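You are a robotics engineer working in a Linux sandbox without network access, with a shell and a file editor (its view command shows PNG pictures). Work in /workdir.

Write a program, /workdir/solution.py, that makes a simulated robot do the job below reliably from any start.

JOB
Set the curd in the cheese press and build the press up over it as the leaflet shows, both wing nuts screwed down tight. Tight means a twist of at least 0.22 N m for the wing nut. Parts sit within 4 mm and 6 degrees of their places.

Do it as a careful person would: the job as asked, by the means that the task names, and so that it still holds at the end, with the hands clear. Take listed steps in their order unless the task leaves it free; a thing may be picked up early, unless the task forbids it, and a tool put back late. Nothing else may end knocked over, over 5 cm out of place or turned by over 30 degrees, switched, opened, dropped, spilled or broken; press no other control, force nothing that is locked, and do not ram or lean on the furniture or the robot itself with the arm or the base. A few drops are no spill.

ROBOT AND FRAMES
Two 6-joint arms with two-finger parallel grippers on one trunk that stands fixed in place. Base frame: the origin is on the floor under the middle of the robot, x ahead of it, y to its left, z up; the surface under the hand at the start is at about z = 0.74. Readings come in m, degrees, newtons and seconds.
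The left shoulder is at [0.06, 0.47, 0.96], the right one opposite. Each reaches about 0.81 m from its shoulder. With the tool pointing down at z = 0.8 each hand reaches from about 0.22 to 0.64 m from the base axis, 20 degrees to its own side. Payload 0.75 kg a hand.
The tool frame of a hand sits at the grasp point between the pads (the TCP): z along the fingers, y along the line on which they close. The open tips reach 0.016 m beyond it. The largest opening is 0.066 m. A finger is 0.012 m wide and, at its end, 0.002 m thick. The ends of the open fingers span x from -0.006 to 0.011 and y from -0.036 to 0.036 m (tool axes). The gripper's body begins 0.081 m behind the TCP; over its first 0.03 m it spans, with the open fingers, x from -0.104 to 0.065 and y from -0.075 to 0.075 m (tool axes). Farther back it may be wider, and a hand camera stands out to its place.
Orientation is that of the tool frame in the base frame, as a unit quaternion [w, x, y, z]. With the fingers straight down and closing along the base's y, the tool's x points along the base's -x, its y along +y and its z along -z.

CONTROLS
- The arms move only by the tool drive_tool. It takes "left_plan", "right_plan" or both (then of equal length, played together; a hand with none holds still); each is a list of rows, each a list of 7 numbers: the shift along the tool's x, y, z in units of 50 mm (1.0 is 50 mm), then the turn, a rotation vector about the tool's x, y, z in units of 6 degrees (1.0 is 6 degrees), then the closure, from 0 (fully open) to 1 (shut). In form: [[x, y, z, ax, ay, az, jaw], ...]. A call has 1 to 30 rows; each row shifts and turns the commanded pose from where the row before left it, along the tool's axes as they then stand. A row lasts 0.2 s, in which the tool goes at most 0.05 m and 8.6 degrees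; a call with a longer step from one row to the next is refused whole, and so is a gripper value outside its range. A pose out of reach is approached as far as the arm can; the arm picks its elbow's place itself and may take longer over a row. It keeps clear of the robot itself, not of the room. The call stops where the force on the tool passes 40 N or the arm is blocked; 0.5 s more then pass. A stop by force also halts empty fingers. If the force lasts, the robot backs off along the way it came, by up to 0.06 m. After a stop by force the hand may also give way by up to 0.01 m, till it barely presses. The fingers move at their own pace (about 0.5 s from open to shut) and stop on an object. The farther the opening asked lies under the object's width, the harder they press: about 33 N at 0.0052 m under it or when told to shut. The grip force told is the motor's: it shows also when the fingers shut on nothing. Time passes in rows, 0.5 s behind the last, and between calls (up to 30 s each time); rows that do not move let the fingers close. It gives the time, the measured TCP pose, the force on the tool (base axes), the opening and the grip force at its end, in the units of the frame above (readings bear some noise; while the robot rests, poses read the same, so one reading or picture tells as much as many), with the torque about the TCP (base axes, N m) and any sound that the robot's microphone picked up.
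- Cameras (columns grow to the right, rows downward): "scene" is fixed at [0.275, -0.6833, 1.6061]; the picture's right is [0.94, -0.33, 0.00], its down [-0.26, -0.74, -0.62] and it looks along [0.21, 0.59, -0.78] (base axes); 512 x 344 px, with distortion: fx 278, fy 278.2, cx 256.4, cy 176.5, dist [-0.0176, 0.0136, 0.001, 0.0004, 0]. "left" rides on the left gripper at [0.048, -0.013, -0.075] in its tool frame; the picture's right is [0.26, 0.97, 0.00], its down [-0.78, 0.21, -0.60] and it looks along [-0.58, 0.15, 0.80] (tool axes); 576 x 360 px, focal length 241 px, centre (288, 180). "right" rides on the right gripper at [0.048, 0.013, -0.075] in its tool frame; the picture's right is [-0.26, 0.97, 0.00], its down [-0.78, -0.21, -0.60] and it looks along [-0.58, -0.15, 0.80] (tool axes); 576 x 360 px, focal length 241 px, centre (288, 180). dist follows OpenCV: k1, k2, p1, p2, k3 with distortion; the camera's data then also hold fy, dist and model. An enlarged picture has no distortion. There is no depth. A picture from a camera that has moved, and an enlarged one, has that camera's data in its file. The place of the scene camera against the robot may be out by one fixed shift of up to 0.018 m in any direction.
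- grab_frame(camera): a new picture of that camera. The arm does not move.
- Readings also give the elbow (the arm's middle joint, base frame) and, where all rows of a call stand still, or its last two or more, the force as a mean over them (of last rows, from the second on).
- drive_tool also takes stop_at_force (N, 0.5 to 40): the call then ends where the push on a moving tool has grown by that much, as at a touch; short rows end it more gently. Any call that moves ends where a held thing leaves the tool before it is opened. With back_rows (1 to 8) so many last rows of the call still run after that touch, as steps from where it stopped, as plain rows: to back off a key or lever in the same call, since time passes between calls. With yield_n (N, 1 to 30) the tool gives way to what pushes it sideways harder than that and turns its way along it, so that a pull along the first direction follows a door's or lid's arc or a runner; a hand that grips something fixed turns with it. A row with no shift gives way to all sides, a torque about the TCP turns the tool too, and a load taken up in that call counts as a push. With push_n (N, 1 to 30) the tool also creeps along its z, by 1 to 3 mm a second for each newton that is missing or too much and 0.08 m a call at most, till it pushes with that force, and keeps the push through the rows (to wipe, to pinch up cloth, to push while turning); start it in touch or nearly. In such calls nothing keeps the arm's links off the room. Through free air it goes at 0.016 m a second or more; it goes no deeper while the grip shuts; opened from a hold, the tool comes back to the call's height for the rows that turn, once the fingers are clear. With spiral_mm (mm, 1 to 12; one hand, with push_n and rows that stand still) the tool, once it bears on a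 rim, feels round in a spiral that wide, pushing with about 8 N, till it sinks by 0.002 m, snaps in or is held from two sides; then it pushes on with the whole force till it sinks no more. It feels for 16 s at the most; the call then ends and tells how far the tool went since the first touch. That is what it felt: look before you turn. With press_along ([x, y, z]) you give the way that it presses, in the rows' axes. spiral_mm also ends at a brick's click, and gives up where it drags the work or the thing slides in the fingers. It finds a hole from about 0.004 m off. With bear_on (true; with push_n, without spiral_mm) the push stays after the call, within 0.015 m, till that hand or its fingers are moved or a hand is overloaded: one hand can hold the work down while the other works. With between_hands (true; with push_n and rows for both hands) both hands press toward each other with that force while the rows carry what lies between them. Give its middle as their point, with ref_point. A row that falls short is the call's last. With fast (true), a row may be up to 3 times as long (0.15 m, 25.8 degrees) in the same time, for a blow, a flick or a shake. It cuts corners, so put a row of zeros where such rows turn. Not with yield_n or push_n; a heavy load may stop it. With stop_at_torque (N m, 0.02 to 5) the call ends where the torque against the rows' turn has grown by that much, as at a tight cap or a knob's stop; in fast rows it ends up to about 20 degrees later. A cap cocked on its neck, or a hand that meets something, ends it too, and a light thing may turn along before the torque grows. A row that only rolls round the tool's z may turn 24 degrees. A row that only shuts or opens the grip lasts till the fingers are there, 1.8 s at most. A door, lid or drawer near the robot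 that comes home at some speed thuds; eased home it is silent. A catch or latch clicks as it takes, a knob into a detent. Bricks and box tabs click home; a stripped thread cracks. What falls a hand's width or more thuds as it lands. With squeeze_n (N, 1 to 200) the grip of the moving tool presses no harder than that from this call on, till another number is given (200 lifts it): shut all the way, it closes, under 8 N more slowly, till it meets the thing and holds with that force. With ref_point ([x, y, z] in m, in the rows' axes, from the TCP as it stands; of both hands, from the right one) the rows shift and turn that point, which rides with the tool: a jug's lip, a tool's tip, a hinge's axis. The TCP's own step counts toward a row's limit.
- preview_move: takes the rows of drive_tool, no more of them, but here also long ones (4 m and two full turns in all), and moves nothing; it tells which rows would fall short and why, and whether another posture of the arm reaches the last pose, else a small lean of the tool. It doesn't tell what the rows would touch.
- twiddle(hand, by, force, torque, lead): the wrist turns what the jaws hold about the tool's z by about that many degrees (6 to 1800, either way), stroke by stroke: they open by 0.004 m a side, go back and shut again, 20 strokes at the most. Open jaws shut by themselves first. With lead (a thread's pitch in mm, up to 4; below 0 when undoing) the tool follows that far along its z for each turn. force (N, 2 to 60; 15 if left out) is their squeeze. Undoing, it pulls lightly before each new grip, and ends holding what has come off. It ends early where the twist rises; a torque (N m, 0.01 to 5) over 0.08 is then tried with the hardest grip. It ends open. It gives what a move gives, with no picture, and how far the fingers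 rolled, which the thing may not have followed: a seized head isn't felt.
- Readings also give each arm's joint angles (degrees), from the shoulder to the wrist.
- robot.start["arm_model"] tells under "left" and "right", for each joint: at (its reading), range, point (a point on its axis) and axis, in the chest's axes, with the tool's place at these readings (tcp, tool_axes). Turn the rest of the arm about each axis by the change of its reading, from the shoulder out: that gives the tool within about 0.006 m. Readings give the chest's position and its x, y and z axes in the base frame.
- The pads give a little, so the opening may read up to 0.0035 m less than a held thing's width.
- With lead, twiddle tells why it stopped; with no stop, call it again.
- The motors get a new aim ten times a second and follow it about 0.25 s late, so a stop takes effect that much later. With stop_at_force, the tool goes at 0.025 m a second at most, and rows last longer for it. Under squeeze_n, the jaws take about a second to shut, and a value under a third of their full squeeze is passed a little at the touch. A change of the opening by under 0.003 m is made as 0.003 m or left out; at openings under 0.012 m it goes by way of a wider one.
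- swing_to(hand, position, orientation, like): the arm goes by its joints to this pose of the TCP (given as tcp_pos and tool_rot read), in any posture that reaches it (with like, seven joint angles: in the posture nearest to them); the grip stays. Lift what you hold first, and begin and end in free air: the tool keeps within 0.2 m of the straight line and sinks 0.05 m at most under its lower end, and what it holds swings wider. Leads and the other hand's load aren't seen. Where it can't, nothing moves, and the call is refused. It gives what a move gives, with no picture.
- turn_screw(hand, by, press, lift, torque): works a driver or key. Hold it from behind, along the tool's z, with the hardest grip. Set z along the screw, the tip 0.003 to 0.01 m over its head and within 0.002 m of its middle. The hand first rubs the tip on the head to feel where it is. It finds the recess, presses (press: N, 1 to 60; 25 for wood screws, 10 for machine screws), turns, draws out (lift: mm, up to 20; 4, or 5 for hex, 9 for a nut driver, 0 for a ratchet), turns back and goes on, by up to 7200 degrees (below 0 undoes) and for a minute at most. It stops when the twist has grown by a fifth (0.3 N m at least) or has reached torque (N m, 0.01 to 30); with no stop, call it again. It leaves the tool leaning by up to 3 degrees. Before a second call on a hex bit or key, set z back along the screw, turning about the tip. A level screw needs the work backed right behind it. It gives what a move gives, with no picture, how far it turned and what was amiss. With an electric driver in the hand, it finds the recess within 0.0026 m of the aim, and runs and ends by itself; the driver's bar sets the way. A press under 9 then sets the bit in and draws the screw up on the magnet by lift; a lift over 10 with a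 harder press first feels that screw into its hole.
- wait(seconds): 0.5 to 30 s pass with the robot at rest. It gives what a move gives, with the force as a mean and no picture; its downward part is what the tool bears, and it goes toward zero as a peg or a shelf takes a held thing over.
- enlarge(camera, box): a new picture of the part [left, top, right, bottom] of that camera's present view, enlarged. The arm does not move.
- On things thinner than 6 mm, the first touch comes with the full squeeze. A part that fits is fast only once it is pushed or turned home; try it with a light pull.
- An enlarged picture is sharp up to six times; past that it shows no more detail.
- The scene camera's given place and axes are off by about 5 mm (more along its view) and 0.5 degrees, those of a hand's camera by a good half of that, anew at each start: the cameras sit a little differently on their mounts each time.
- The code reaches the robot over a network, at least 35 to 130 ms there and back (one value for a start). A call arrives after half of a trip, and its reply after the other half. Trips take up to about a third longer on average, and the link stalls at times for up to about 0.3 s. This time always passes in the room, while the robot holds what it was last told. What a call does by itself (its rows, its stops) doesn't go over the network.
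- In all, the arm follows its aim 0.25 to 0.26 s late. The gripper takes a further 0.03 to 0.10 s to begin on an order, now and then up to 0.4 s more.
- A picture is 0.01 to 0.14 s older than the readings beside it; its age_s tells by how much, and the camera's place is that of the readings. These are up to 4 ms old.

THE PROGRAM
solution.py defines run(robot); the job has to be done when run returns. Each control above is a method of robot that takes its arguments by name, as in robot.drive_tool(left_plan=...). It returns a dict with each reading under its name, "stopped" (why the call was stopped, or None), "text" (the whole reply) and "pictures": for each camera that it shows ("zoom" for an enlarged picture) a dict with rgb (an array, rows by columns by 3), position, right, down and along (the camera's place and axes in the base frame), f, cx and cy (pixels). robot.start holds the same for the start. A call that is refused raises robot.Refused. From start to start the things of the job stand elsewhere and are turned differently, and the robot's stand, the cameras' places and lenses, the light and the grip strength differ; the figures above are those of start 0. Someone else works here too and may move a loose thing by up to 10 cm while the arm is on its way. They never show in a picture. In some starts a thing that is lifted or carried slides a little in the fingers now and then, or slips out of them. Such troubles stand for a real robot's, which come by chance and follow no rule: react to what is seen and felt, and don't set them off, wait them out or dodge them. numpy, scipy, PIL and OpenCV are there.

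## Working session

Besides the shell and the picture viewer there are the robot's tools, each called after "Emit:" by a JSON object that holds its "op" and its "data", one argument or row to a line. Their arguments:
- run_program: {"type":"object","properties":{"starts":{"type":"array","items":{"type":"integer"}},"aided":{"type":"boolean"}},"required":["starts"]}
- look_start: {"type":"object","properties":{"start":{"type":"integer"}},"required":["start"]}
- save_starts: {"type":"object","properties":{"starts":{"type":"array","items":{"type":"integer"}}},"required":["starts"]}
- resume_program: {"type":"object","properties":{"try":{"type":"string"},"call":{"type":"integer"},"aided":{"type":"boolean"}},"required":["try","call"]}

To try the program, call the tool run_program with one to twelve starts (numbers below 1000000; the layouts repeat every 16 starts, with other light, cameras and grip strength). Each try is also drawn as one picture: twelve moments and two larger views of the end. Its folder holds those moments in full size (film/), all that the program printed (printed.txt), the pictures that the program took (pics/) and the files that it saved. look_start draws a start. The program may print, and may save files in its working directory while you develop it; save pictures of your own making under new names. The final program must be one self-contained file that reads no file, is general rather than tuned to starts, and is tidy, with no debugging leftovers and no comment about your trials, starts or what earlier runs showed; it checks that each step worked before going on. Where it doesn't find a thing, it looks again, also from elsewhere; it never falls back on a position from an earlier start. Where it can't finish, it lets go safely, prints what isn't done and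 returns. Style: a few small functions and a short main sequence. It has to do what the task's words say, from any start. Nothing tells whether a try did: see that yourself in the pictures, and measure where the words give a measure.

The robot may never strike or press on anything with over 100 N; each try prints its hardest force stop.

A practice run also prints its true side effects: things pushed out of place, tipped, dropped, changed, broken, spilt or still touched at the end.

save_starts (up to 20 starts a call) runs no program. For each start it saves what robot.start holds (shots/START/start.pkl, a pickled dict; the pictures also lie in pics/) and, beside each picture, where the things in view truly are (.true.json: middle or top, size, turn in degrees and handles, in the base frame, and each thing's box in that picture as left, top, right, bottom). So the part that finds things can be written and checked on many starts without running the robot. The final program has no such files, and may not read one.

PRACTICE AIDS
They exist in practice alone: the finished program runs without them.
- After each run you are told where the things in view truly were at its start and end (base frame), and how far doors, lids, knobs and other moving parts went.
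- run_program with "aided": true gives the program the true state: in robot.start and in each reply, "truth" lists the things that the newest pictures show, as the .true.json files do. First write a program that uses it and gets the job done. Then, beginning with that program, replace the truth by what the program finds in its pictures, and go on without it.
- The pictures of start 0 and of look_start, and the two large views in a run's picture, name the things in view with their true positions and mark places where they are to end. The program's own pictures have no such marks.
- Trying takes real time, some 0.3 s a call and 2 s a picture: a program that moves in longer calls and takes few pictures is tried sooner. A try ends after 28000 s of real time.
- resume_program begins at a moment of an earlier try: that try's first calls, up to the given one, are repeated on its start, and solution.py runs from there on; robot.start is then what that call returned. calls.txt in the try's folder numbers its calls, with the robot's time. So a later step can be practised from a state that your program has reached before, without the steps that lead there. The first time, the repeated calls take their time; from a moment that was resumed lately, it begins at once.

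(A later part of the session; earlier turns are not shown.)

```bash
cd /workdir; cat src/d_kin.py src/e_arm.py src/f_cal.py src/g_plan.py
```

```text
# ---------------------------------------------------------------- the arms' kinematics (joint angles in degrees)

SHOULDERS = {"left": np.array([0.06, 0.47, 0.96]), "right": np.array([0.06, -0.47, 0.96])}
UPPER_ARM, FOREARM, HAND = 0.3058, 0.3, 0.1997
JOINTS = [(Z, 0), (Y, UPPER_ARM), (Y, FOREARM), (Z, 0), (Y, 0), (Z, HAND)]


def turns(axis, degrees):
    """Rotation matrices about one axis for an array of angles."""
    across, angles = np.cross(np.eye(3), axis), np.radians(degrees)[..., None, None]
    return np.eye(3) + np.sin(angles) * across + (1 - np.cos(angles)) * across @ across


def links(shoulder, angles):
    """The pose at the end of each link, for one set of angles or an array of them. The last is the tool's."""
    pose, poses = np.tile(shift(*shoulder), (*np.shape(angles)[:-1], 1, 1)), []
    for (axis, reach), angle in zip(JOINTS, np.moveaxis(angles, -1, 0)):
        pose = pose.copy()
        pose[..., :3, :3] = pose[..., :3, :3] @ turns(axis, angle)
        pose[..., :3, 3] += reach * pose[..., :3, 2]
        poses.append(pose)
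    return poses


def angles_for(shoulder, poses):
    """The joint angles that give tool poses, elbow up. Out of reach, the arm is stretched toward them."""
    wrist = poses[..., :3, 3] - HAND * poses[..., :3, 2] - shoulder
    span = np.clip(length(wrist), 0.05, UPPER_ARM + FOREARM)
    waist = np.degrees(np.arctan2(wrist[..., 1], wrist[..., 0]))
    elbow = np.arccos(np.clip((span ** 2 - UPPER_ARM ** 2 - FOREARM ** 2) / (2 * UPPER_ARM * FOREARM), -1, 1))
    lean = (np.arctan2(length(wrist[..., :2]), wrist[..., 2])
            - np.arctan2(FOREARM * np.sin(elbow), UPPER_ARM + FOREARM * np.cos(elbow)))
    rest = np.swapaxes(turns(Z, waist) @ turns(Y, np.degrees(lean + elbow)), -1, -2) @ poses[..., :3, :3]
    roll, spin = np.arctan2(rest[..., 1, 2], rest[..., 0, 2]), np.arctan2(rest[..., 2, 1], -rest[..., 2, 0])
    pitch = np.arccos(np.clip(rest[..., 2, 2], -1, 1))
    return np.stack([waist, *np.degrees([lean, elbow, roll, pitch, spin])], -1)


# ---------------------------------------------------------------- an arm

# What sets the true hand apart from its readings: offsets of the six joints (degrees), a shift of the shoulder,
# and a step of the camera on its mount.
FLAW_SPREAD = np.r_[1.5, 1.5, 1.5, 3, 3, 3, 3 * MM, 3 * MM, 1 * MM, [5 * MM] * 3, [0.25] * 3]


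def play(angles):
    """How far each joint trails its aim, through friction."""
    return np.array([0.3, 0.45 + 0.4 * abs(math.sin(math.radians(angles[1]))), 0.38, 0.08, 0.15, 0.15])


def in_steps(shoulder, corners, stride):
    """Joint angles along straight lines between the corners, so close that the tool goes a stride (m) at most."""
    path = []
    for start, end in zip(corners, corners[1:]):
        poses = links(shoulder, np.linspace(start, end, 9))[-1]
        spins = Rotation.from_matrix(poses[1:, :3, :3] @ np.swapaxes(poses[:-1, :3, :3], 1, 2)).magnitude()
        count = 8 * max(length(np.diff(poses[:, :3, 3], axis=0)).max() / stride, np.degrees(spins).max() / min(300 * stride + 2, 7 + 30 * stride))
        path.extend(np.linspace(start, end, int(count) + 2)[1:])


class Arm:
    """One arm with its gripper and camera. Poses and angles are true ones, unless they are called readings."""

    def __init__(self, robot, side):
        self.robot, self.side, self.flaws, self.sightings = robot, side, 0 * FLAW_SPREAD, []
        self.closure, self.load, self.sag, self.floor = 0.0, None, np.zeros(6), TABLE
        self.rest = shift(*SHOULDERS[side]) @ turn(Z, -75 * np.sign(SHOULDERS[side][1])) @ shift(0.21, 0, 0.14) @ turn(Y, 180)
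        self.read(robot.start)
        self.aim = self.readings

    def read(self, reply):
        pose = shift(*reply[self.side + "_tcp_pos"])
        pose[:3, :3] = Rotation.from_quat(np.roll(reply[self.side + "_tool_rot"], -1)).as_matrix()
        self.readings, self.opening = angles_for(SHOULDERS[self.side], pose), reply[self.side + "_opening"]
        self.force, self.torque = (np.array(reply[self.side + name]) for name in ("_force", "_torque"))
        self.reply = reply
        if self.load:
            self.load[0].pose = self.pose @ self.load[1]

    @property
    def shoulder(self):
        return SHOULDERS[self.side] + self.flaws[6:9]

    @property
    def angles(self):
        return self.readings + self.flaws[:6]

    @property
    def pose(self):
        return links(self.shoulder, self.angles)[-1]

    def body(self):
        poses = links(self.shoulder, self.angles)
        return [Thing("hand", poses[5], PALM + fingers(self.opening) + knuckles(self.opening)),
                *(Thing("limb", pose, [Tube(45, -300, 0)]) for pose in poses[1:3])]

    def camera(self, readings, flaws):
        tool = links(SHOULDERS[self.side] + flaws[6:9], readings + flaws[:6])[-1]
        return tool @ nudged(camera_mount(self.side), flaws[9:])

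    def send(self, orders, **options):
        """Plays rows, each given as joint readings to aim at and a closure. Tells whether nothing stopped the arm."""
        for first in range(0, len(orders), 30):
            rows = []
            for aim, self.closure in orders[first:first + 30]:
                before, after = links(self.shoulder, np.array([self.aim, aim]))[-1]
                step = step_between(np.eye(4), inverse(before) @ after).round(7)
                rows.append([float(value) for value in (*step[:3] / 0.05, *step[3:] / 6, self.closure)])
                self.aim = aim
            self.read(self.robot.drive_tool(**{self.side + "_plan": rows}, **options))
            if self.reply["stopped"]:
                self.aim = self.readings
                if self.load and "left the tool" in self.reply["stopped"]:
                    thing, self.load = self.load[0], None
                    raise lost(thing, "slipped out of the fingers")
                return False
        return True

    def drive(self, corners, stride, learn=0.6, **options):
        """Goes through the corners (joint angles), each joint's aim leading it by its play.
        Of what it misses them by, it takes a share for the arm's sag; in touch with things that share is to be 0."""
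        corners = np.array(corners) - self.flaws[:6]
        corners[:, 2] = np.maximum(corners[:, 2], 11)
        aims, reached, ways = [self.aim], self.readings, np.zeros(6)
        for wanted in in_steps(self.shoulder, [self.readings, *corners], stride):
            moves = abs(wanted - reached) > 0.06
            ways, reached = np.where(moves, np.sign(wanted - reached), ways), np.where(moves, wanted, reached)
            aims.append(reached + ways * play(reached) - self.sag)
        aims = [aim for pair in zip(aims, aims[1:]) for aim in in_steps(self.shoulder, pair, 0.048)]
        done = self.send([(aim, self.closure) for aim in aims], **options)
        if done:
            self.sag = np.clip(self.sag + learn * (self.readings - reached), -3, 3)
        return done

    def glide(self, poses, stride=0.01, **options):
        """Goes in straight lines from where the tool is through the poses."""
        path = []
        for start, end in zip([self.pose, *poses], poses):
            step = step_between(start, end)
            count = int(max(length(step[:3]) / stride, length(step[3:]) / 4)) + 1
            path += [nudged(start, step * part / count) for part in range(1, count + 1)]
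        corners = angles_for(self.shoulder, np.array(path))
        if abs(np.diff(corners, axis=0, prepend=[self.angles])).max() > 40 or corners[:, 2].min() < 3:
            raise Trouble(f"the {self.side} arm cannot go straight there")
        return self.drive(corners, 0.02, **options)

    def settle(self, pose, within=1.2 * MM):
        """Brings the tool to the pose in free air, most exactly in the level."""
        for learn in (0.5, 0.4, 0.3, 0.25, 0.2, 0.2):
            self.glide([pose], 0.006, learn=learn)
            if length(step_between(self.pose, pose) * [1, 1, 0.3, 0.4 * MM, 0.4 * MM, 0.4 * MM]) < within:
                break

    def grip(self, opening, **options):
        self.closure = 1 - min(opening / 0.066, 1)
        self.read(self.robot.drive_tool(**{self.side + "_plan": [[0] * 6 + [self.closure]] * 2}, **options))

    def view(self, points):
        """A picture, enlarged round the points."""
        view = enlarged(self.robot, self.side, self.camera(self.readings, self.flaws), FOCAL, FRAME, points)
        view.screens = [Thing("hand", self.pose, fingers(self.opening) + knuckles(self.opening))]
        return view


# ---------------------------------------------------------------- measuring the arms' flaws

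def sight_base(view, guess, doubt):
    """The base's pose in one view, if the guess is up to doubt (degrees) off; also its knowledge and match."""
    starts = [start for spin, rise in itertools.product(np.linspace(-doubt, doubt, 5), (-3, 0, 3))
              for start in slide(PLATE, shift(0, 0, rise * doubt * MM) @ guess @ turn(Z, spin), view, view.focal * doubt / 40, 2)]
    spread, fits = spread_of(5 * doubt, 5 * doubt, doubt, doubt), []
    for _, pose in best(starts, 4):
        pose, _ = refine(PLATE, pose, [view], spread, guess, (8, 6, 4, 3, 2))
        pose, knowledge = refine(BASE, pose, [view], spread, guess, (8, 6, 5, 4, 3, 2, 2))
        fits.append((match(BASE, pose, [view]), pose, knowledge))
    return best(fits)[0]


def sight_fingers(view, tool, opening):
    """The tool's pose as the fingers show it in one view; also its knowledge and match."""
    solids, view.screens = fingers(opening), [Thing("hand", tool, knuckles(opening))]
    ray = unit(place_of(tool) - view.eye)
    starts = [slide(solids, shift(*ray * depth) @ tool, view, view.focal / 9)[0] for depth in np.arange(-12, 13, 2) * MM]
    fits = [refine(solids, pose, [view], spread_of(5, 5, 0.4, 0.4), tool) for _, pose in best(starts, 3)]
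    return best([(match(solids, pose, [view]), pose, knowledge) for pose, knowledge in fits])[0]


def note_sighting(arm, view, pose, knowledge, of_base):
    doubt = np.linalg.inv(knowledge + np.eye(6)) + spread_of(0.3, 0.3, 0.1, 0.1) ** 2
    arm.sightings.append((of_base, arm.readings, view.camera, pose, np.linalg.cholesky(np.linalg.inv(doubt)).T))


def calibrate(arms, base):
    """Finds the arms' flaws and the base's pose that explain all sightings best. Gives the pose."""
    def unpack(values):
        return (values[3:].reshape(len(arms), -1) * FLAW_SPREAD,
                shift(*place_of(base)[:2] + 0.1 * values[:2], TABLE) @ turn(Z, heading(base) + 30 * values[2]))

    def misfits(values):
        flaws, pose = unpack(values)
        for arm, own in zip(arms, flaws):
            cameras = arm.camera(np.array([sighting[1] for sighting in arm.sightings]).reshape(-1, 6), own)
            for (of_base, _, believed, seen, weight), camera in zip(arm.sightings, cameras):
                relative = inverse(camera) @ pose if of_base else inverse(nudged(camera_mount(arm.side), own[9:]))
                yield weight @ step_between(seen, believed @ relative)

    fit = optimize.least_squares(lambda values: np.concatenate([values, *misfits(values)]),
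                                 np.zeros(3 + len(arms) * len(FLAW_SPREAD)), loss="soft_l1", ftol=1e-4)
    flaws, pose = unpack(fit.x)
    for arm, own in zip(arms, flaws):
        arm.flaws = own
    return pose


# ---------------------------------------------------------------- the scene, and ways through it

STAND = Thing("stand", np.eye(4), [box((-400, 178), (-700, 700), (0, 835)), *(Tube(85, 835, 1000, at=(60, y)) for y in (-470, 470))])
BACK, LIFT, REGRIP = 0.05, 0.035, 3


def arm_balls(arm, angles, openings, load=None):
    """For some postures: middles and radii of balls that fill the hand, the forearm and the hand's load."""
    balls, poses = hand_balls(arm.side), links(arm.shoulder, angles)
    if load:
        points = apply(load[1], outer_points(load[0].kind))
        balls = np.r_[balls, np.c_[points, np.zeros((len(points), 2))]]
    hand = balls[:, :3] + np.reshape(openings, (-1, 1, 1)) * balls[:, 4:] * Y
    hand = hand @ np.swapaxes(poses[5][:, :3, :3], 1, 2) + poses[5][:, None, :3, 3]
    forearm = poses[2][:, None, :3, 3] - np.linspace(0, FOREARM, 7)[:, None] * poses[2][:, None, :3, 2]
    return np.concatenate([hand, forearm], 1), np.r_[balls[:, 3], [38 * MM] * 7]


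def gaps(middles, radii, things):
    """For each set of balls, the least distance to the things and to the robot's stand (0.05 m at most)."""
    gap = np.full(middles.shape[:-1], 0.05)
    for thing in [STAND, *things]:
        local = apply(inverse(thing.pose), middles)
        low, high = bounds(thing.solids)
        near = ((local > low - 0.09) & (local < high + 0.09)).all(-1)
        for solid in thing.solids if near.any() else ():
            gap[near] = np.minimum(gap[near], solid.distance(local[near]) - np.broadcast_to(radii, gap.shape)[near])
    return gap.min(-1)


def strain(angles):
    """How awkward postures are: 0 for easy ones, infinite for those that will not do."""
    _, shoulder, elbow, roll, pitch, spin = np.moveaxis(angles, -1, 0)
    room = np.stack([shoulder + 60, 79 - shoulder, elbow - 14, 155 - elbow, 110 - abs(roll), pitch - 12, 122 - pitch,
                     168 - abs(spin)], -1)
    return np.where(room.min(-1) > 0, (np.maximum(1 - room / 15, 0) ** 2).sum(-1) + (abs(roll) + abs(spin) / 3) / 300, np.inf)


def room(arm, angles, things):
    """For some postures: how far the arm and its load keep from the things and the arm's floor."""
    middles, radii = arm_balls(arm, angles, arm.opening, arm.load)
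    things = without(things, arm.load and arm.load[0])
    return np.minimum(gaps(middles, radii, things), (middles[..., 2] - radii).min(-1) - arm.floor)


def route(arm, goal, things, margin):
    """Corners (joint angles) of a way to the goal that keeps the margin wherever its ends allow, or None."""
    def clear(start, end):
        path = in_steps(arm.shoulder, [start, end], 0.012)
        away = length(links(arm.shoulder, path)[-1][:, None, :3, 3] - ends[:, :3, 3])
        return (room(arm, path, things) > np.minimum((room_at_ends - 3 * MM + 0.15 * away).min(1), margin)).all()

    ends = links(arm.shoulder, np.array([arm.angles, goal]))[-1]
    room_at_ends = room(arm, np.array([arm.angles, goal]), things)
    shifts = [*np.outer(np.arange(0.04, 0.33, 0.04), Z), *CHANCE.uniform((-0.15, -0.15, 0), (0.1, 0.15, 0.35), (40, 3))]
    stops = angles_for(arm.shoulder, np.array([arm.rest, *(shift(*by) @ end for end in ends for by in shifts)]))
    stops[:, 2] = np.maximum(stops[:, 2], 16)
    stops = np.r_[stops, (stops[0] + stops[1::3]) / 2]
    stops = np.r_[[arm.angles, goal], stops[np.isfinite(strain(stops)) & (room(arm, stops, things) > margin)]]
    costs, checked = length((stops[:, None] - stops) * [1, 1, 0.7, 0.3, 0.3, 0.1]) + 5, set()
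    for _ in range(250):
        before, way = csgraph.dijkstra(costs, indices=0, return_predecessors=True)[1], [1]
        while way[0] > 0:
            way.insert(0, before[way[0]])
        if way[0] < 0:
            break
        blocked = next((leg for leg in zip(way, way[1:]) if leg not in checked and not clear(*stops[list(leg)])), None)
        if blocked is None:
            return stops[way[1:]]
        checked.update(itertools.takewhile(lambda leg: leg != blocked, zip(way, way[1:])))
        costs[blocked] = np.inf
    return None


# ---------------------------------------------------------------- grips

# The tool's pose in a part's frame, the part's width between the fingers, the opening to come with, and a drawback.
Grip = collections.namedtuple("Grip", "pose width opening drawback")


def leaning(point, depth, width, most, drawback=0.0, frame=np.eye(4)):
    """Grips that shut along the frame's y on a point that lies depth behind the tips (mm), at leans up to the most."""
    return [Grip(shift(*np.array(point) * MM) @ frame @ turn(Y, 180 + lean) @ shift(-3.7 * MM, 0, (depth - 16) * MM),
                 width * MM, (width + 12) * MM, drawback + (lean / 45) ** 2) for lean in range(-most, most + 1, 10)]


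GRIPS = {"dish": leaning((0, 68.2, 16), 8, 3.7, 50),
         "hoop": leaning((0, 47, 65), 9, 4, 50),
         "follower": leaning((0, 0, 22), 6, 20, 40),
         "block": leaning((0, 0, 35), 9, 43, 60),
         "bar": [grip for x in (-50, -25, 0, 25, 50) for skew in (0, -10, 10)
                 for grip in leaning((x, 0, 10.5), 6, 34, 10 if skew else 50, abs(x) / 100 + abs(skew) / 5, turn(X, skew))],
         "spring": leaning((0, 0, 28), 7, 18, 90),
         "washer": [*leaning((0, 0, 1.5), 4, 26, 60), *leaning((0, 0, 1.5), 1.5, 26, 30, 1.5)],
         "nut": [*leaning((0, 0, 15.5), 4, 41, 140), *leaning((0, 0, 15.5), 1.5, 41, 140, 2),
                 *(grip for spin in (90, -90) for grip in leaning((5.5, 0, 5.5), 3.5, 11, 50, 2, turn(Y, 90) @ turn(Z, spin)))]}


def look_alikes(kind, pose):
    """The poses in which a part fills the same space."""
    spins = [turn(Z, angle) for angle in range(0, 360, 180 if kind in ("bar", "nut") else 15)]
    flips = [np.eye(4)] + [shift(0, 0, 40 * MM) @ turn(X, 180)] * (kind == "spring")
    return np.array([pose @ flip @ spin for flip in flips for spin in spins])


def tool_costs(arm, tools, openings, back, rise, things):
    """How awkward tool poses are, if the hand needs room to come from back along its axis and to go up by rise."""
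    angles = angles_for(arm.shoulder, np.array([tools, *(tools @ shift(0, 0, -back * part) for part in (0.5, 1)),
                                                *(shift(0, 0, rise * part) @ tools for part in (0.5, 1))]))
    costs = strain(angles).max(0) + np.where((np.ptp(angles, axis=0).max(-1) < 70) & (abs(tools[..., 2, 1]) < 0.6), 0, np.inf)
    fit = np.isfinite(costs)
    if fit.any():
        middles, radii = arm_balls(arm, angles[:, fit].reshape(-1, 6), np.tile(np.broadcast_to(openings, fit.shape)[fit], len(angles)))
        gap = gaps(middles, radii, things).reshape(len(angles), -1).min(0)
        above = (middles[..., 2] - radii).min(-1)[:len(gap)] - TABLE
        costs[fit] += np.where((gap > 0.5 * MM) & (above > -1.5 * MM), 2 * np.exp(-abs(gap) / (5 * MM)), np.inf)
        costs[fit] += np.maximum(1 - above / MM, 0) + 5 * tools[fit][:, 2, 1] ** 2
    return costs


def holding_costs(arm, kind, pose, back, rise, things, grips):
    """For each grip and each way to hold a part with it at the pose: how awkward that is, and the tool's pose."""
    tools = look_alikes(kind, pose) @ np.array([grip.pose for grip in grips])[:, None]
    return tool_costs(arm, tools, [[grip.opening] for grip in grips], back, rise, things), tools


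def resting_places(kind, things):
    """Poses on free spots of the table, where a part can be gripped anew."""
    spots = np.array(list(itertools.product(np.arange(0.24, 0.58, 0.02), np.arange(-0.5, 0.51, 0.02), [TABLE])))
    stances = [turn(Z, yaw) for yaw in range(0, 180, 30 if kind in ("bar", "nut") else 180)]
    stances += [lying(kind, yaw) for yaw in range(0, 360, 45) if kind in ("nut", "spring")]
    places = []
    for stance in stances:
        points = spots[:, None] + apply(stance, outer_points(kind)[::1 + len(outer_points(kind)) // 40])
        free = spots[(gaps(points, 0, things) > 25 * MM) & (points[..., 0].min(1) > 0.22)]
        for home in [(0.3, 0), (0.36, -0.3), (0.36, 0.3), (0.3, 0), (0.3, 0), (0.5, -0.45)] * (1 if len(stances) > 1 else 3):
            if len(free):
                places.append(shift(*free[length(free[:, :2] - home).argmin()]) @ stance)
                free = free[length(free[:, :2] - places[-1][:2, 3]) > 0.06]
    return places


def lift_for(thing, things):
    """How far a part has to go straight up to be free of the press."""
    rises, press = np.arange(LIFT, 0.2, 0.01), [other for other in without(things, thing) if other.fitted]
    return rises[np.argmax(gaps(apply(thing.pose, outer_points(thing.kind)) + rises[:, None, None] * Z, 0, press) > 0.015)]


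def costs_at(arms, kind, pose, back, rise, things):
    """For each arm and grip: how awkward it is to hold a part at the pose."""
    return np.concatenate([holding_costs(arm, kind, pose, back, rise, things, GRIPS[kind])[0].min(1) for arm in arms])


def next_move(arms, thing, goal, rise, things):
    """The first of the easiest moves that bring a part to the goal: the arm, its grip and the part's next pose."""
    kind, grips, others = thing.kind, GRIPS[thing.kind], without(things, thing)
    drawbacks = np.tile([grip.drawback for grip in grips], len(arms))
    askew = np.tile([np.inf if abs(grip.pose[2, 1]) > 0.01 else 0 for grip in grips], len(arms))
    first = costs_at(arms, kind, thing.pose, BACK, lift_for(thing, things), things)
    places, costs = [goal], [costs_at(arms, kind, goal, 0, rise, others) + askew]
    if (first + drawbacks + costs[0]).min() > REGRIP + 2:
        places += resting_places(kind, others)
        costs += [costs_at(arms, kind, pose, BACK, LIFT, others) for pose in places[1:]]
    costs, to_go = np.array(costs), np.r_[0, np.full(len(places) - 1, np.inf)]
    for _ in range(3):
        to_go[1:] = (costs[1:] + drawbacks + (costs + to_go[:, None]).min(0)).min(1) + REGRIP
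    totals = first + drawbacks + costs + to_go[:, None]
    if not np.isfinite(totals.min()):
        raise Trouble(f"no hand can take the {kind} to its place")
    place, choice = np.unravel_index(totals.argmin(), totals.shape)
    return arms[choice // len(grips)], grips[choice % len(grips)], places[place]
```

```bash
cd /workdir; cat src/h_move.py src/h_survey.py src/i_fit.py src/j_nuts.py
```

```text
# ---------------------------------------------------------------- moving and looking

class Bench:
    """The arms and all that is known to stand on the table."""

    def __init__(self, robot):
        self.robot, self.arms, self.things, self.base = robot, [Arm(robot, side) for side in SHOULDERS], [], None

    def other(self, arm):
        return self.arms[1 - self.arms.index(arm)]

    def around(self, arm):
        return self.things + self.other(arm).body()

    def all(self, kind):
        return [thing for thing in self.things if thing.kind == kind]

    def keep_above(self, height):
        """Has the arms travel above whatever may stand unseen, up to this height over the table."""
        for arm in self.arms:
            arm.floor = TABLE + height

    def move_press(self, pose):
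        """Notes a new pose of the base, and so of all that is fitted to it."""
        motion = on_table(pose) @ inverse(self.base.pose)
        for thing in self.things:
            if thing.fitted:
                thing.pose = motion @ thing.pose


def on_table(pose):
    return shift(*place_of(pose)[:2], TABLE) @ turn(Z, heading(pose))


def travel(bench, arm, poses):
    """Takes the tool to the first of the poses that has a clear way, the slower the narrower that is. Gives that pose."""
    for pose, margin in itertools.product(poses, (0.03, 0.017, 0.009)):
        way = route(arm, angles_for(arm.shoulder, pose), bench.around(arm), margin)
        if way is not None:
            if not arm.drive(np.repeat(way, 2, axis=0), 1.2 * margin):
                raise Trouble(f"the {arm.side} arm was stopped on its way")
            return pose
    raise Trouble(f"the {arm.side} arm found no clear way")


def park(bench, arm):
    if length(place_of(arm.rest - arm.pose)) > 0.03:
        travel(bench, arm, [arm.rest])


def go(bench, arm, poses):
    """Travels when the other arm has made room."""
    park(bench, bench.other(arm))
    return travel(bench, arm, poses)


def vantages(arm, points, things, distances, slopes, count):
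    """Tool poses, unlike each other, from which the camera sees most of the points past the things.
    It looks down on them from within the given distances and slopes (degrees)."""
    tries = 4000
    slope, compass = np.radians(CHANCE.uniform((slopes[0], 0), (slopes[1], 360), (tries, 2))).T
    along = -np.c_[np.cos(slope) * np.cos(compass), np.cos(slope) * np.sin(compass), np.sin(slope)]
    right, away = unit(np.cross(along, CHANCE.normal(size=(tries, 3)))), CHANCE.uniform(*distances, tries)
    cameras = np.tile(np.eye(4), (tries, 1, 1))
    cameras[:, :3] = np.stack([right, np.cross(along, right), along, points.mean(0) - along * away[:, None]], -1)
    tools = cameras @ inverse(camera_mount(arm.side) @ turn(X, 14))
    angles = angles_for(arm.shoulder, tools)
    costs, chosen = strain(angles) + 2 * away + np.maximum(abs(angles[:, 0]) - 50, 0) / 15, []
    fit = np.flatnonzero(np.isfinite(costs))
    if len(fit):
        covered = screened(things, np.tile(points, (len(fit), 1)), np.repeat(cameras[fit, :3, 3], len(points), 0), MM)
        costs[fit] += np.where(room(arm, angles[fit], things) > 0.04, 6 * covered.reshape(len(fit), -1).mean(1), np.inf)
    while len(chosen) < count and np.isfinite(costs.min()):
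        chosen.append(costs.argmin())
        costs += np.exp(-length((angles - angles[chosen[-1]]) / 120) ** 2) + 4 * np.exp(-2 * length(along - along[chosen[-1]]) ** 2)
    return tools[chosen]


def nearest_arm(bench, point):
    return min(bench.arms, key=lambda arm: length(arm.shoulder - point))


def look(bench, arm, points):
    """An enlarged view of the points."""
    view = arm.view(points)
    view.screens += [STAND, *bench.around(arm)]
    return view


def views_of(bench, *things, margin=0.02):
    """Close views of each of the things from two sides. The first of them is seen best."""
    first, views = things[0], []
    arm, near = nearest_arm(bench, place_of(first.pose)), 0.16 + 0.5 * length(np.subtract(*bounds(first.solids)))
    tools = vantages(arm, points_on(first), without(bench.around(arm), first), (near, near + 0.25), (35, 85), 6)
    for side in (1, 0):
        go(bench, arm, tools[side::2])
        views += [look(bench, arm, corners_of(thing, margin)) for thing in things[::-1]]
    return views


def locate(thing, guesses, views, spread):
    """The match and the pose of a thing that lies within about the spread of one of the guesses."""
    solids, views, fits = thing.solids, [view.of(thing) for view in views], []
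    for guess in guesses:
        radius = 2 * length(spread[:3]).max() * views[-1].focal / length(place_of(guess) - views[-1].eye)
        starts = [pose for _, pose in slide(solids, guess, views[-1], max(radius, 6), 3)] + [guess]
        fits += [refine(solids, pose, views, spread, guess, (12, 8, 6, 4, 3, 2, 2))[0] for pose in starts]
    return best([(match(solids, pose, views), pose) for pose in fits])[0]


# ---------------------------------------------------------------- taking and setting down

def tools_for(bench, arm, thing, pose, back, rise, grip):
    """The easiest tool poses that have a part in the grip at the pose."""
    around = bench.things if pose is thing.pose else without(bench.things, thing)
    (costs,), (tools,) = holding_costs(arm, thing.kind, pose, back, rise, around, [grip])
    return tools[np.argsort(costs)[:min(np.isfinite(costs).sum(), 5)]]


def present_grip(arm):
    return Grip(inverse(arm.load[1]), arm.opening, arm.opening + 0.013, 0)


def carry(bench, arm, pose, depth, rise):
    """Brings the load to rise above a pose or a look-alike of it, in which it can go on down by the depth. Gives that pose."""
    thing, held = arm.load
    tools = tools_for(bench, arm, thing, shift(0, 0, -depth) @ pose, 0, depth + rise, present_grip(arm))
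    pose = shift(0, 0, -rise) @ go(bench, arm, shift(0, 0, depth + rise) @ tools) @ held
    if look_at_load(bench, arm, 1.5, (0, -10, 10)) < 0.25:
        raise Trouble(f"the {thing.kind} is not to be seen in the hand")
    return pose


def take(bench, arm, thing, grip):
    """Grips a part, after a last look at it, and lifts it."""
    lift = lift_for(thing, bench.things)
    tools = tools_for(bench, arm, thing, thing.pose, BACK, lift, grip)
    arm.grip(grip.opening)
    tool = go(bench, arm, tools @ shift(0, 0, -BACK)) @ shift(0, 0, BACK)
    for back in (0.02, 0.012):
        score, pose = locate(thing, [thing.pose], [look(bench, arm, corners_of(thing, 0.012))], spread_of(3, 0.7, 0.5, 4))
        if score < 0.35:
            raise lost(thing)
        if thing.kind not in ("bar", "nut"):
            pose = pose @ turn(Z, -step_between(np.eye(4), inverse(thing.pose) @ pose)[5])
        tool, thing.pose = pose @ inverse(thing.pose) @ tool, pose
        arm.settle(tool @ shift(0, 0, -back), 1.5 * MM)
    arm.glide([tool], 0.006, learn=0)
    off = step_between(np.eye(4), inverse(tool) @ arm.pose) * [1, 0, 1, 0, 1, 0]
    arm.grip(0, squeeze_n=200)
    if abs(arm.opening - grip.width + 1.5 * MM) > 3.5 * MM:
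        let_go(arm, grip.opening, LIFT)
        raise lost(thing, "was missed by the fingers")
    arm.load = thing, inverse(grip.pose @ nudged(np.eye(4), off))
    arm.glide([shift(0, 0, lift + 0.005) @ tool])


def let_go(arm, opening, rise):
    tool, arm.load = arm.pose, None
    arm.grip(opening)
    arm.glide([shift(0, 0, rise) @ tool])


def set_down(bench, arm, pose):
    """Puts the load on the table."""
    thing, pose = arm.load[0], carry(bench, arm, pose, 0, LIFT)
    arm.settle(shift(0, 0, 6 * MM) @ pose @ inverse(arm.load[1]), 1.5 * MM)
    arm.glide([pose @ inverse(arm.load[1])], 0.003, learn=0)
    let_go(arm, present_grip(arm).opening, LIFT)
    thing.pose = pose


def look_at_load(bench, arm, slip, swings=(0,)):
    """Measures how the part has slid (by about slip, in mm) or swung between the fingers. Gives its match."""
    thing, axes, pads = arm.load[0], arm.pose[:3, :3], arm.pose @ shift(0.0037, 0, 0.012)
    shifts, spins = axes * [slip, slip / 3, slip] * MM, axes * [0.6 * slip, 5, 0.6 * slip]
    spread = np.block([[shifts, np.cross(np.radians(spins.T), place_of(thing.pose - pads)).T], [0 * spins, spins]])
    guesses = [pads @ turn(Y, swing) @ inverse(pads) @ thing.pose for swing in swings]
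    score, pose = locate(thing, guesses, [look(bench, arm, corners_of(thing, 0.008))], spread)
    if score > 0.25:
        thing.pose, arm.load = pose, (thing, inverse(arm.pose) @ pose)
    return score


# ---------------------------------------------------------------- finding the things

COUNTS = {"board": 1, "dish": 1, "hoop": 1, "follower": 1, "bar": 2, "block": 1, "washer": 2, "spring": 2, "nut": 2}
LEAST_MATCH = collections.defaultdict(lambda: 0.5, base=0.35, leaflet=0.35, board=0.35, spring=0.38, nut=0.36)
SUPPORTS = (0, 8, 16, PLATE_TOP)
TABLE_TOP = np.array([(0.14, -0.64), (0.9, 0.64)])
TILES = np.array([(x, y, TABLE) for y in np.arange(-0.5, 0.51, 0.2) for x in (0.28, 0.46, 0.63)])
TILE = np.array(list(itertools.product((-0.15, 0, 0.15), (-0.15, 0, 0.15), [0.03])))
PARTS_HEIGHT, TALLEST = 0.08, 0.27


def may_rest(thing, things):
    """Whether the thing is clear of the others, and lies on the table or on one of them."""
    points = apply(thing.pose, outer_points(thing.kind))
    underside = points[points[:, 2] < points[:, 2].min() + 3 * MM]
    underside = np.r_[underside, [underside.mean(0)]] - 3 * MM * Z
    borne = underside[:, 2].min() < TABLE + MM or gaps(underside, 0, things) < MM
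    return borne and gaps(points, 0, things) > -3.5 * MM and abs(points[:, 1]).max() < TABLE_TOP[1, 1] - 0.01


def pick_out(mosaic, kind, things, count):
    """What may be things of the kind, beside the known ones, with their matches: the best first."""
    heights = SUPPORTS if kind in COUNTS and kind != "board" else [0]
    poses = [pose for height in heights for pose in mosaic.candidates(SHAPES[kind], shift(0, 0, height * MM) @ stances(kind), 150)]
    guesses, found = (Thing(kind, pose) for _, pose in best(poses, len(poses))), []
    for thing in itertools.islice((guess for guess in guesses if may_rest(guess, things)), count):
        views = sorted(mosaic.views, key=lambda view: view.shows(points_on(thing)).sum())[-4:]
        score, thing.pose = locate(thing, [thing.pose], views, spread_of(mosaic.pitch / MM, 1, 3, 5))
        found.append((score, thing))
    return best(found, count)


def examine(bench, thing):
    """Measures a thing from close up, and searches round it in case it lies otherwise. Tells whether it is there."""
    size = length(np.subtract(*bounds(thing.solids)))
    others = [other for other in without(bench.things, thing) if not (thing.fitted and other.fitted)]
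    views = [view.of(thing) for view in views_of(bench, thing, margin=0.02 + 0.05 * size)]
    mosaic = Mosaic(views, corners_of(thing, 0.04 + 0.2 * size), max(1.2 * MM, size / 150))
    fits = [(score, other.pose) for score, other in pick_out(mosaic, thing.kind, others, 5)]
    score, pose = best([locate(thing, [thing.pose], views, spread_of(4, 2, 5, 6)), *fits])[0]
    if score < LEAST_MATCH[thing.kind]:
        return False
    if thing is bench.base:
        bench.move_press(pose if abs(step_between(thing.pose, pose)[5]) < 90 else pose @ turn(Z, 180))
    else:
        thing.pose = pose
    return True


def overviews(bench):
    """Views of the whole table: the scene camera's, then the hands' from high above."""
    picture = bench.robot.grab_frame(camera="scene")["pictures"]["scene"]
    camera, points = np.eye(4), np.array(list(itertools.product((0.25, 0.5, 0.8), (-0.5, 0, 0.3), [TABLE + 0.1])))
    camera[:3] = np.transpose([picture[name] for name in ("right", "down", "along", "position")])
    view = enlarged(bench.robot, "scene", camera, picture["f"], np.array(picture["rgb"].shape[1::-1]), points)
    view.screens = [STAND, *bench.arms[0].body(), *bench.arms[1].body()]
    yield view
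    for arm in 3 * bench.arms:
        go(bench, arm, vantages(arm, points, [], (0.45, 0.7), (40, 85), 3))
        yield look(bench, arm, points)


def find_tall_things(bench):
    for view in overviews(bench):
        mosaic = Mosaic([view], TABLE_TOP, 5 * MM)
        for kind in ("base", "leaflet"):
            fits = [] if bench.all(kind) else pick_out(mosaic, kind, bench.things, 12)
            bench.things += [Thing(kind, on_table(thing.pose)) for score, thing in fits[:1] if score > LEAST_MATCH[kind]]
        if len(bench.things) == 2:
            bench.base = bench.all("base")[0]
            bench.base.fitted = True
            return
    raise Trouble("the press's base or the leaflet is not to be found")


def missing(bench):
    return [kind for kind, count in COUNTS.items() if len(bench.all(kind)) < count]


def tile_view(bench, spot):
    arm = nearest_arm(bench, spot)
    go(bench, arm, vantages(arm, spot + TILE, bench.around(arm), (0.3, 0.45), (50, 90), 3))
    return look(bench, arm, spot + TILE)


def survey(bench, *rounds):
    """Looks at rounds of spots on the table until all parts are found, and confirms each find from close up."""
    views, refuted = [], []
    bench.keep_above(PARTS_HEIGHT)
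    for spots in rounds:
        if not missing(bench):
            break
        views += [tile_view(bench, spot) for spot in spots]
        mosaic = Mosaic(views, TABLE_TOP, 2 * MM)
        for kind in missing(bench):
            fits = [thing for score, thing in pick_out(mosaic, kind, bench.things, 14) if score > 0.75 * LEAST_MATCH[kind]]
            for thing in fits[:6]:
                spot = points_on(thing).mean(0)
                tried = any(kind == other and length(spot - place) < 0.015 for other, place in refuted)
                if kind in missing(bench) and not tried and may_rest(thing, bench.things):
                    if examine(bench, thing) and may_rest(thing, bench.things):
                        bench.things.append(thing)
                        for view in views:
                            view.screens.append(thing)
                    else:
                        refuted.append((kind, spot))
    if missing(bench):
        raise Trouble(f"a {missing(bench)[0]} is not to be found")
    bench.keep_above(0)


def measure_arm(bench, arm):
    """Calibrates an arm and its camera on its own fingers and on the press's base."""
    base, count = bench.base, 0
    for opening in (0.04, 0.05, 0.066):
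        arm.grip(opening)
        view = arm.view(apply(arm.pose, np.array(list(itertools.product((-15, 15), (-50, 50), (-10, 30)))) * MM))
        score, pose, knowledge = sight_fingers(view, arm.pose, arm.opening)
        if score > 0.35:
            note_sighting(arm, view, pose, knowledge, False)
    for tool in vantages(arm, points_on(base), bench.around(arm), (0.27, 0.45), (35, 85), 16):
        if count < 10:
            go(bench, arm, [tool, arm.pose])
            view = look(bench, arm, corners_of(base, 0.04 if count < 2 else 0.01)).of(base)
            score, pose, knowledge = sight_base(view, base.pose, 7 if count < 3 else 3)
            if score > 0.48:
                note_sighting(arm, view, pose, knowledge, True)
                base.pose, count = calibrate([other for other in bench.arms if other.sightings], base.pose), count + 1
    if count < 5:
        raise Trouble(f"the {arm.side} camera does not find the base")


# ---------------------------------------------------------------- building the press

# A part's place on the base (mm): along the rods' line, the height of its foot, how much higher it may be let go,
# and the height at which it meets its guide. The rods thicken at the ledge, where parts may catch.
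Step = collections.namedtuple("Step", "kind x foot slack entry guide")
STEPS = [Step("dish", 0, 26, 2, 35, "base"), Step("hoop", 0, 30, 2, 35, "dish"), Step("follower", 0, 78, 4, 105, "hoop"),
         Step("block", 0, 92, 4, 110, "hoop"), Step("bar", 0, 137, 6, ROD_TOP, "base"),
         *(Step("spring", x, 155, 7, ROD_TOP, "base") for x in (ROD_X, -ROD_X)), Step("bar", 0, 195, 5, ROD_TOP, "base"),
         *(Step("washer", x, 213, 6, ROD_TOP, "base") for x in (ROD_X, -ROD_X)),
         *(Step("nut", x, 223, 4, ROD_TOP, "base") for x in (ROD_X, -ROD_X))]
HOVER, PECK, LEDGE = 20, 7, 206


def guide_of(bench, step):
    return next(thing for thing in bench.things if thing.kind == step.guide)


def at_height(bench, step, height):
    """The part's pose on its way to its place, with its foot at the height (mm)."""
    spot = apply(guide_of(bench, step).pose, step.x * MM * X)
    return shift(*spot[:2], TABLE + height * MM) @ turn(Z, heading(bench.base.pose))


def excess(thing, pose):
    """How far (mm) each corner of the part lies above where it would at the pose."""
    return (corners_of(thing.solids, thing.pose) - corners_of(thing.solids, pose))[:, 2] / MM


def watch(bench, arm, step):
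    """The free arm measures the press, and the load against its guide, from two sides. It stays to look on."""
    thing, guide, watcher = arm.load[0], guide_of(bench, step), bench.other(arm)
    drop = shift(0, 0, min(place_of(at_height(bench, step, step.foot) - thing.pose)[2], 0))
    things = [other for other in bench.around(watcher) if other is not thing]
    things += [Thing(limb.kind, drop @ limb.pose, limb.solids[:len(PALM)]) for limb in arm.body()]
    points, wide, close = np.r_[points_on(thing), points_on(thing) - 0.025 * Z], [], []
    tools = vantages(watcher, points, things, (0.2, 0.5), (10, 35), 6)
    for first in (1, 0):
        go(bench, watcher, tools[first::2])
        wide.append(look(bench, watcher, corners_of(BASE, bench.base.pose, 0.005)))
        close.append(look(bench, watcher, np.r_[points + 0.012, points - 0.012]))
    score, pose = locate(bench.base, bench.base.pose, wide, spread_of(3, 0.5, 0.01, 1.5))
    if score < 0.3:
        raise Trouble("the base is not where it was")
    bench.move_press(pose)
    for view in close:
        _, seen = locate(guide, guide.pose, [view], spread_of(1, 1, 0.01, 0.01))
        watcher.camera_fix = shift(*place_of(guide.pose - seen))
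        view.camera = watcher.camera_fix @ view.camera
    score, thing.pose = locate(thing, thing.pose, close, spread_of(2, 2, 2, 1))
    if score < 0.25:
        raise Trouble(f"the {thing.kind} is not to be seen in the hand")
    arm.load = thing, inverse(arm.pose) @ thing.pose


def seat(bench, arm, grip, step):
    """Works the load down its guide, pecking where it catches, as far as the hand has room."""
    def pose_at(height):
        return at_height(bench, step, height) @ alike

    def tool_at(height):
        return shift(*stray) @ pose_at(height) @ inverse(arm.load[1])

    thing, stray, chance = arm.load[0], (0, 0), np.random.default_rng(2)
    mouth, others = at_height(bench, step, step.entry), [other for other in bench.things if other is not thing]
    alike = inverse(mouth) @ carry(bench, arm, grip, mouth, HOVER * MM)
    arm.settle(tool_at(step.entry + 10), 2 * MM)
    height = step.entry + 4
    for peck in range(24):
        if peck % 4 == 0:
            watch(bench, arm, step)
        stray = chance.normal(0, min(0.1 * peck, 1) * MM, 2)
        if height > step.entry:
            arm.settle(tool_at(height))
        while True:
            target = max(height - PECK, step.foot - 3)
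            if height < min(step.entry, LEDGE) - 3 and not np.isfinite(tool_costs(arm, tool_at(target)[None], grip.opening, 0, 0, others)[0]):
                print('  no room'); return pose_at(step.foot)
            arm.glide([tool_at(target)], 0.003, learn=0)
            look_at_load(bench, arm, bench.other(arm))
            lags = excess(thing, pose_at(target))
            height = target + lags.mean(); print('  sink %.1f' % height, 'lag %.1f' % lags.max(), step_between(pose_at(height), thing.pose) * U, arm.force, 'call', CALLS[0])
            if height < step.foot + step.slack:
                return pose_at(step.foot)
            if lags.max() > PECK - 2:
                break
        height = target + lags.max() + 4
        arm.glide([tool_at(height)], 0.003, learn=0)
    raise Trouble(f"the {thing.kind} did not go in")


def set_down(bench, arm, grip, pose):
    """Puts the load on the table."""
    thing, pose = arm.load[0], carry(bench, arm, grip, pose, LIFT)
    arm.settle(shift(0, 0, 6 * MM) @ pose @ inverse(arm.load[1]), 1.5 * MM)
    arm.glide([pose @ inverse(arm.load[1])], 0.003, learn=0); print('  set', step_between(pose, arm.pose @ arm.load[1]) * U, arm.force)
    let_go(arm, grip.opening, LIFT)
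    thing.pose = pose


def fit_part(bench, step):
    thing = next(thing for thing in bench.things if thing.kind == step.kind and not thing.fitted)
    release = max(step.foot, min(step.entry, LEDGE) - PECK)
    goal = at_height(bench, step, release)
    while True:
        if examine(bench, thing) < 0.35:
            raise Trouble(f"the {thing.kind} is not where it was")
        print('  examined', place_of(thing.pose) * 1e3, thing.pose[2, :3])
        arm, grip, pose = next_move(bench.arms, thing, goal, (step.entry - release + HOVER) * MM, bench.things)
        print(step.kind, arm.side, 'lean', round(180 - tilt(grip.pose)), (place_of(grip.pose) * 1e3).round(), 'final' if pose is goal else 'via', 'call', CALLS[0])
        take(bench, arm, thing, grip); print('  opening', arm.opening)
        if pose is goal:
            break
        set_down(bench, arm, grip, pose)
    checkpoint(bench, 'held', grip=tuple(grip), step=STEPS.index(step))
    finish(bench, arm, grip, step)


def finish(bench, arm, grip, step):
    thing = arm.load[0]
    home = seat(bench, arm, grip, step)
    let_go(arm, grip.opening, (step.entry + HOVER - step.foot - excess(thing, home).mean()) * MM)
    points = np.r_[corners_of(thing.solids, thing.pose, 0.008), corners_of(thing.solids, home, 0.008)]
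    views = [look(bench, viewer, points) for viewer in (arm, bench.other(arm))]
    score, thing.pose = best([locate(thing, guess, views, spread_of(1.5, 2, 2, 3)) for guess in (home, thing.pose)])[0]
    print('  check %.2f' % score, step_between(home, thing.pose) * U, excess(thing, home).mean())
    if score < 0.25 or excess(thing, home).mean() > step.slack or length(place_of(thing.pose - home)[:2]) > 3.5 * MM:
        raise Trouble(f"the {thing.kind} does not sit in its place")
    thing.fitted = True


# ---------------------------------------------------------------- screwing the nuts down

# The half-open fingers push the wings round like a pin spanner. The twist read includes up to 0.2 N m of friction.
SPANNER, CLEAR_OF_WINGS, WING_LEAD, STROKE_END, TWIST_READ = 0.024, 0.056, 31, 120, 0.7


def bearing(arm, point):
    x, y, _ = point - arm.shoulder
    return math.degrees(math.atan2(y, x))


def spanner_pose(arm, foot, lean, spin):
    """The tool's pose with its fingertips on either side of a nut's hub."""
    return (shift(*foot + 16 * MM * Z) @ turn(Z, bearing(arm, foot)) @ turn(Y, 180 - lean) @ turn(Z, spin)
            @ shift(-2.7 * MM, 0, -7 * MM))


def spanner_arm(arms, foot):
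    """The arm that reaches a nut with the least lean, and that lean; None if none does."""
    for lean, arm in itertools.product((0, 4, 8, 12, 15), arms):
        if angles_for(arm.shoulder, spanner_pose(arm, foot, lean, 0))[2] > 28:
            return arm, lean
    return None


def look_at_nut(bench, arm, nut):
    view = look(bench, arm, corners_of(nut.solids, nut.pose, 0.01)).of(bench.base)
    score, pose = best([locate(nut, nut.pose @ turn(Z, angle), [view], spread_of(1, 1.5, 0.3, 8)) for angle in (0, -15, 15)])[0]
    if score < 0.3:
        raise Trouble("a nut is not to be seen on its rod")
    nut.pose = shift(*place_of(pose)) @ turn(Z, heading(pose))


def twist_home(arm):
    """Leans on the wings a little harder each time. Tells whether the nut stood the whole twist."""
    for lead in (1, 1.3, 1.6, 1.6, 1.9, 1.9, 2.2, 2.2):
        arm.drive([arm.angles + [0, 0, 0, 0, 0, lead]], 0.02, learn=0); print('    twist', lead, arm.angles[5], arm.torque, arm.force, arm.opening)
        if -arm.torque[2] * TORQUE_SIGN > TWIST_READ:
            return True
    return False


TORQUE_SIGN = -1


def screw_down(bench, nut):
    """Turns a nut, half a turn at a stroke, until it is tight."""
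    reach = spanner_arm(bench.arms, place_of(nut.pose))
    if not reach:
        raise Trouble("a nut is out of reach")
    arm, lean = reach
    arm.grip(CLEAR_OF_WINGS)
    go(bench, arm, [shift(0, 0, 0.03) @ spanner_pose(arm, place_of(nut.pose), lean, spin) for spin in (0, -90, 90)])
    tight = False
    for stroke in range(26):
        look_at_nut(bench, arm, nut)
        foot = place_of(nut.pose); print('  stroke', stroke, arm.side, lean, 'foot', (foot - [0, 0, TABLE]) * 1e3, round(heading(nut.pose)))
        if tight:
            break
        start = (bearing(arm, foot) - heading(nut.pose) - 70 + 160) % 180 - 160
        poses = np.array([spanner_pose(arm, foot, lean, spin) for spin in np.linspace(start, STROKE_END, 16)])
        arm.drive(angles_for(arm.shoulder, poses[:1]), 0.03)
        arm.settle(poses[0], 1.2 * MM)
        arm.grip(SPANNER)
        tight = not arm.glide(poses[1:], learn=0, stop_at_torque=0.15) and twist_home(arm)
        nut.pose = shift(*foot) @ turn(Z, bearing(arm, foot) - arm.angles[5] - WING_LEAD)
        arm.drive([arm.angles - [0, 0, 0, 0, 0, 12]], 0.02, learn=0)
        arm.grip(CLEAR_OF_WINGS)
    arm.glide([shift(0, 0, 0.035) @ arm.pose])
    if not tight or foot[2] > TABLE + 219 * MM:
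        raise Trouble("a nut did not go down tight")
```

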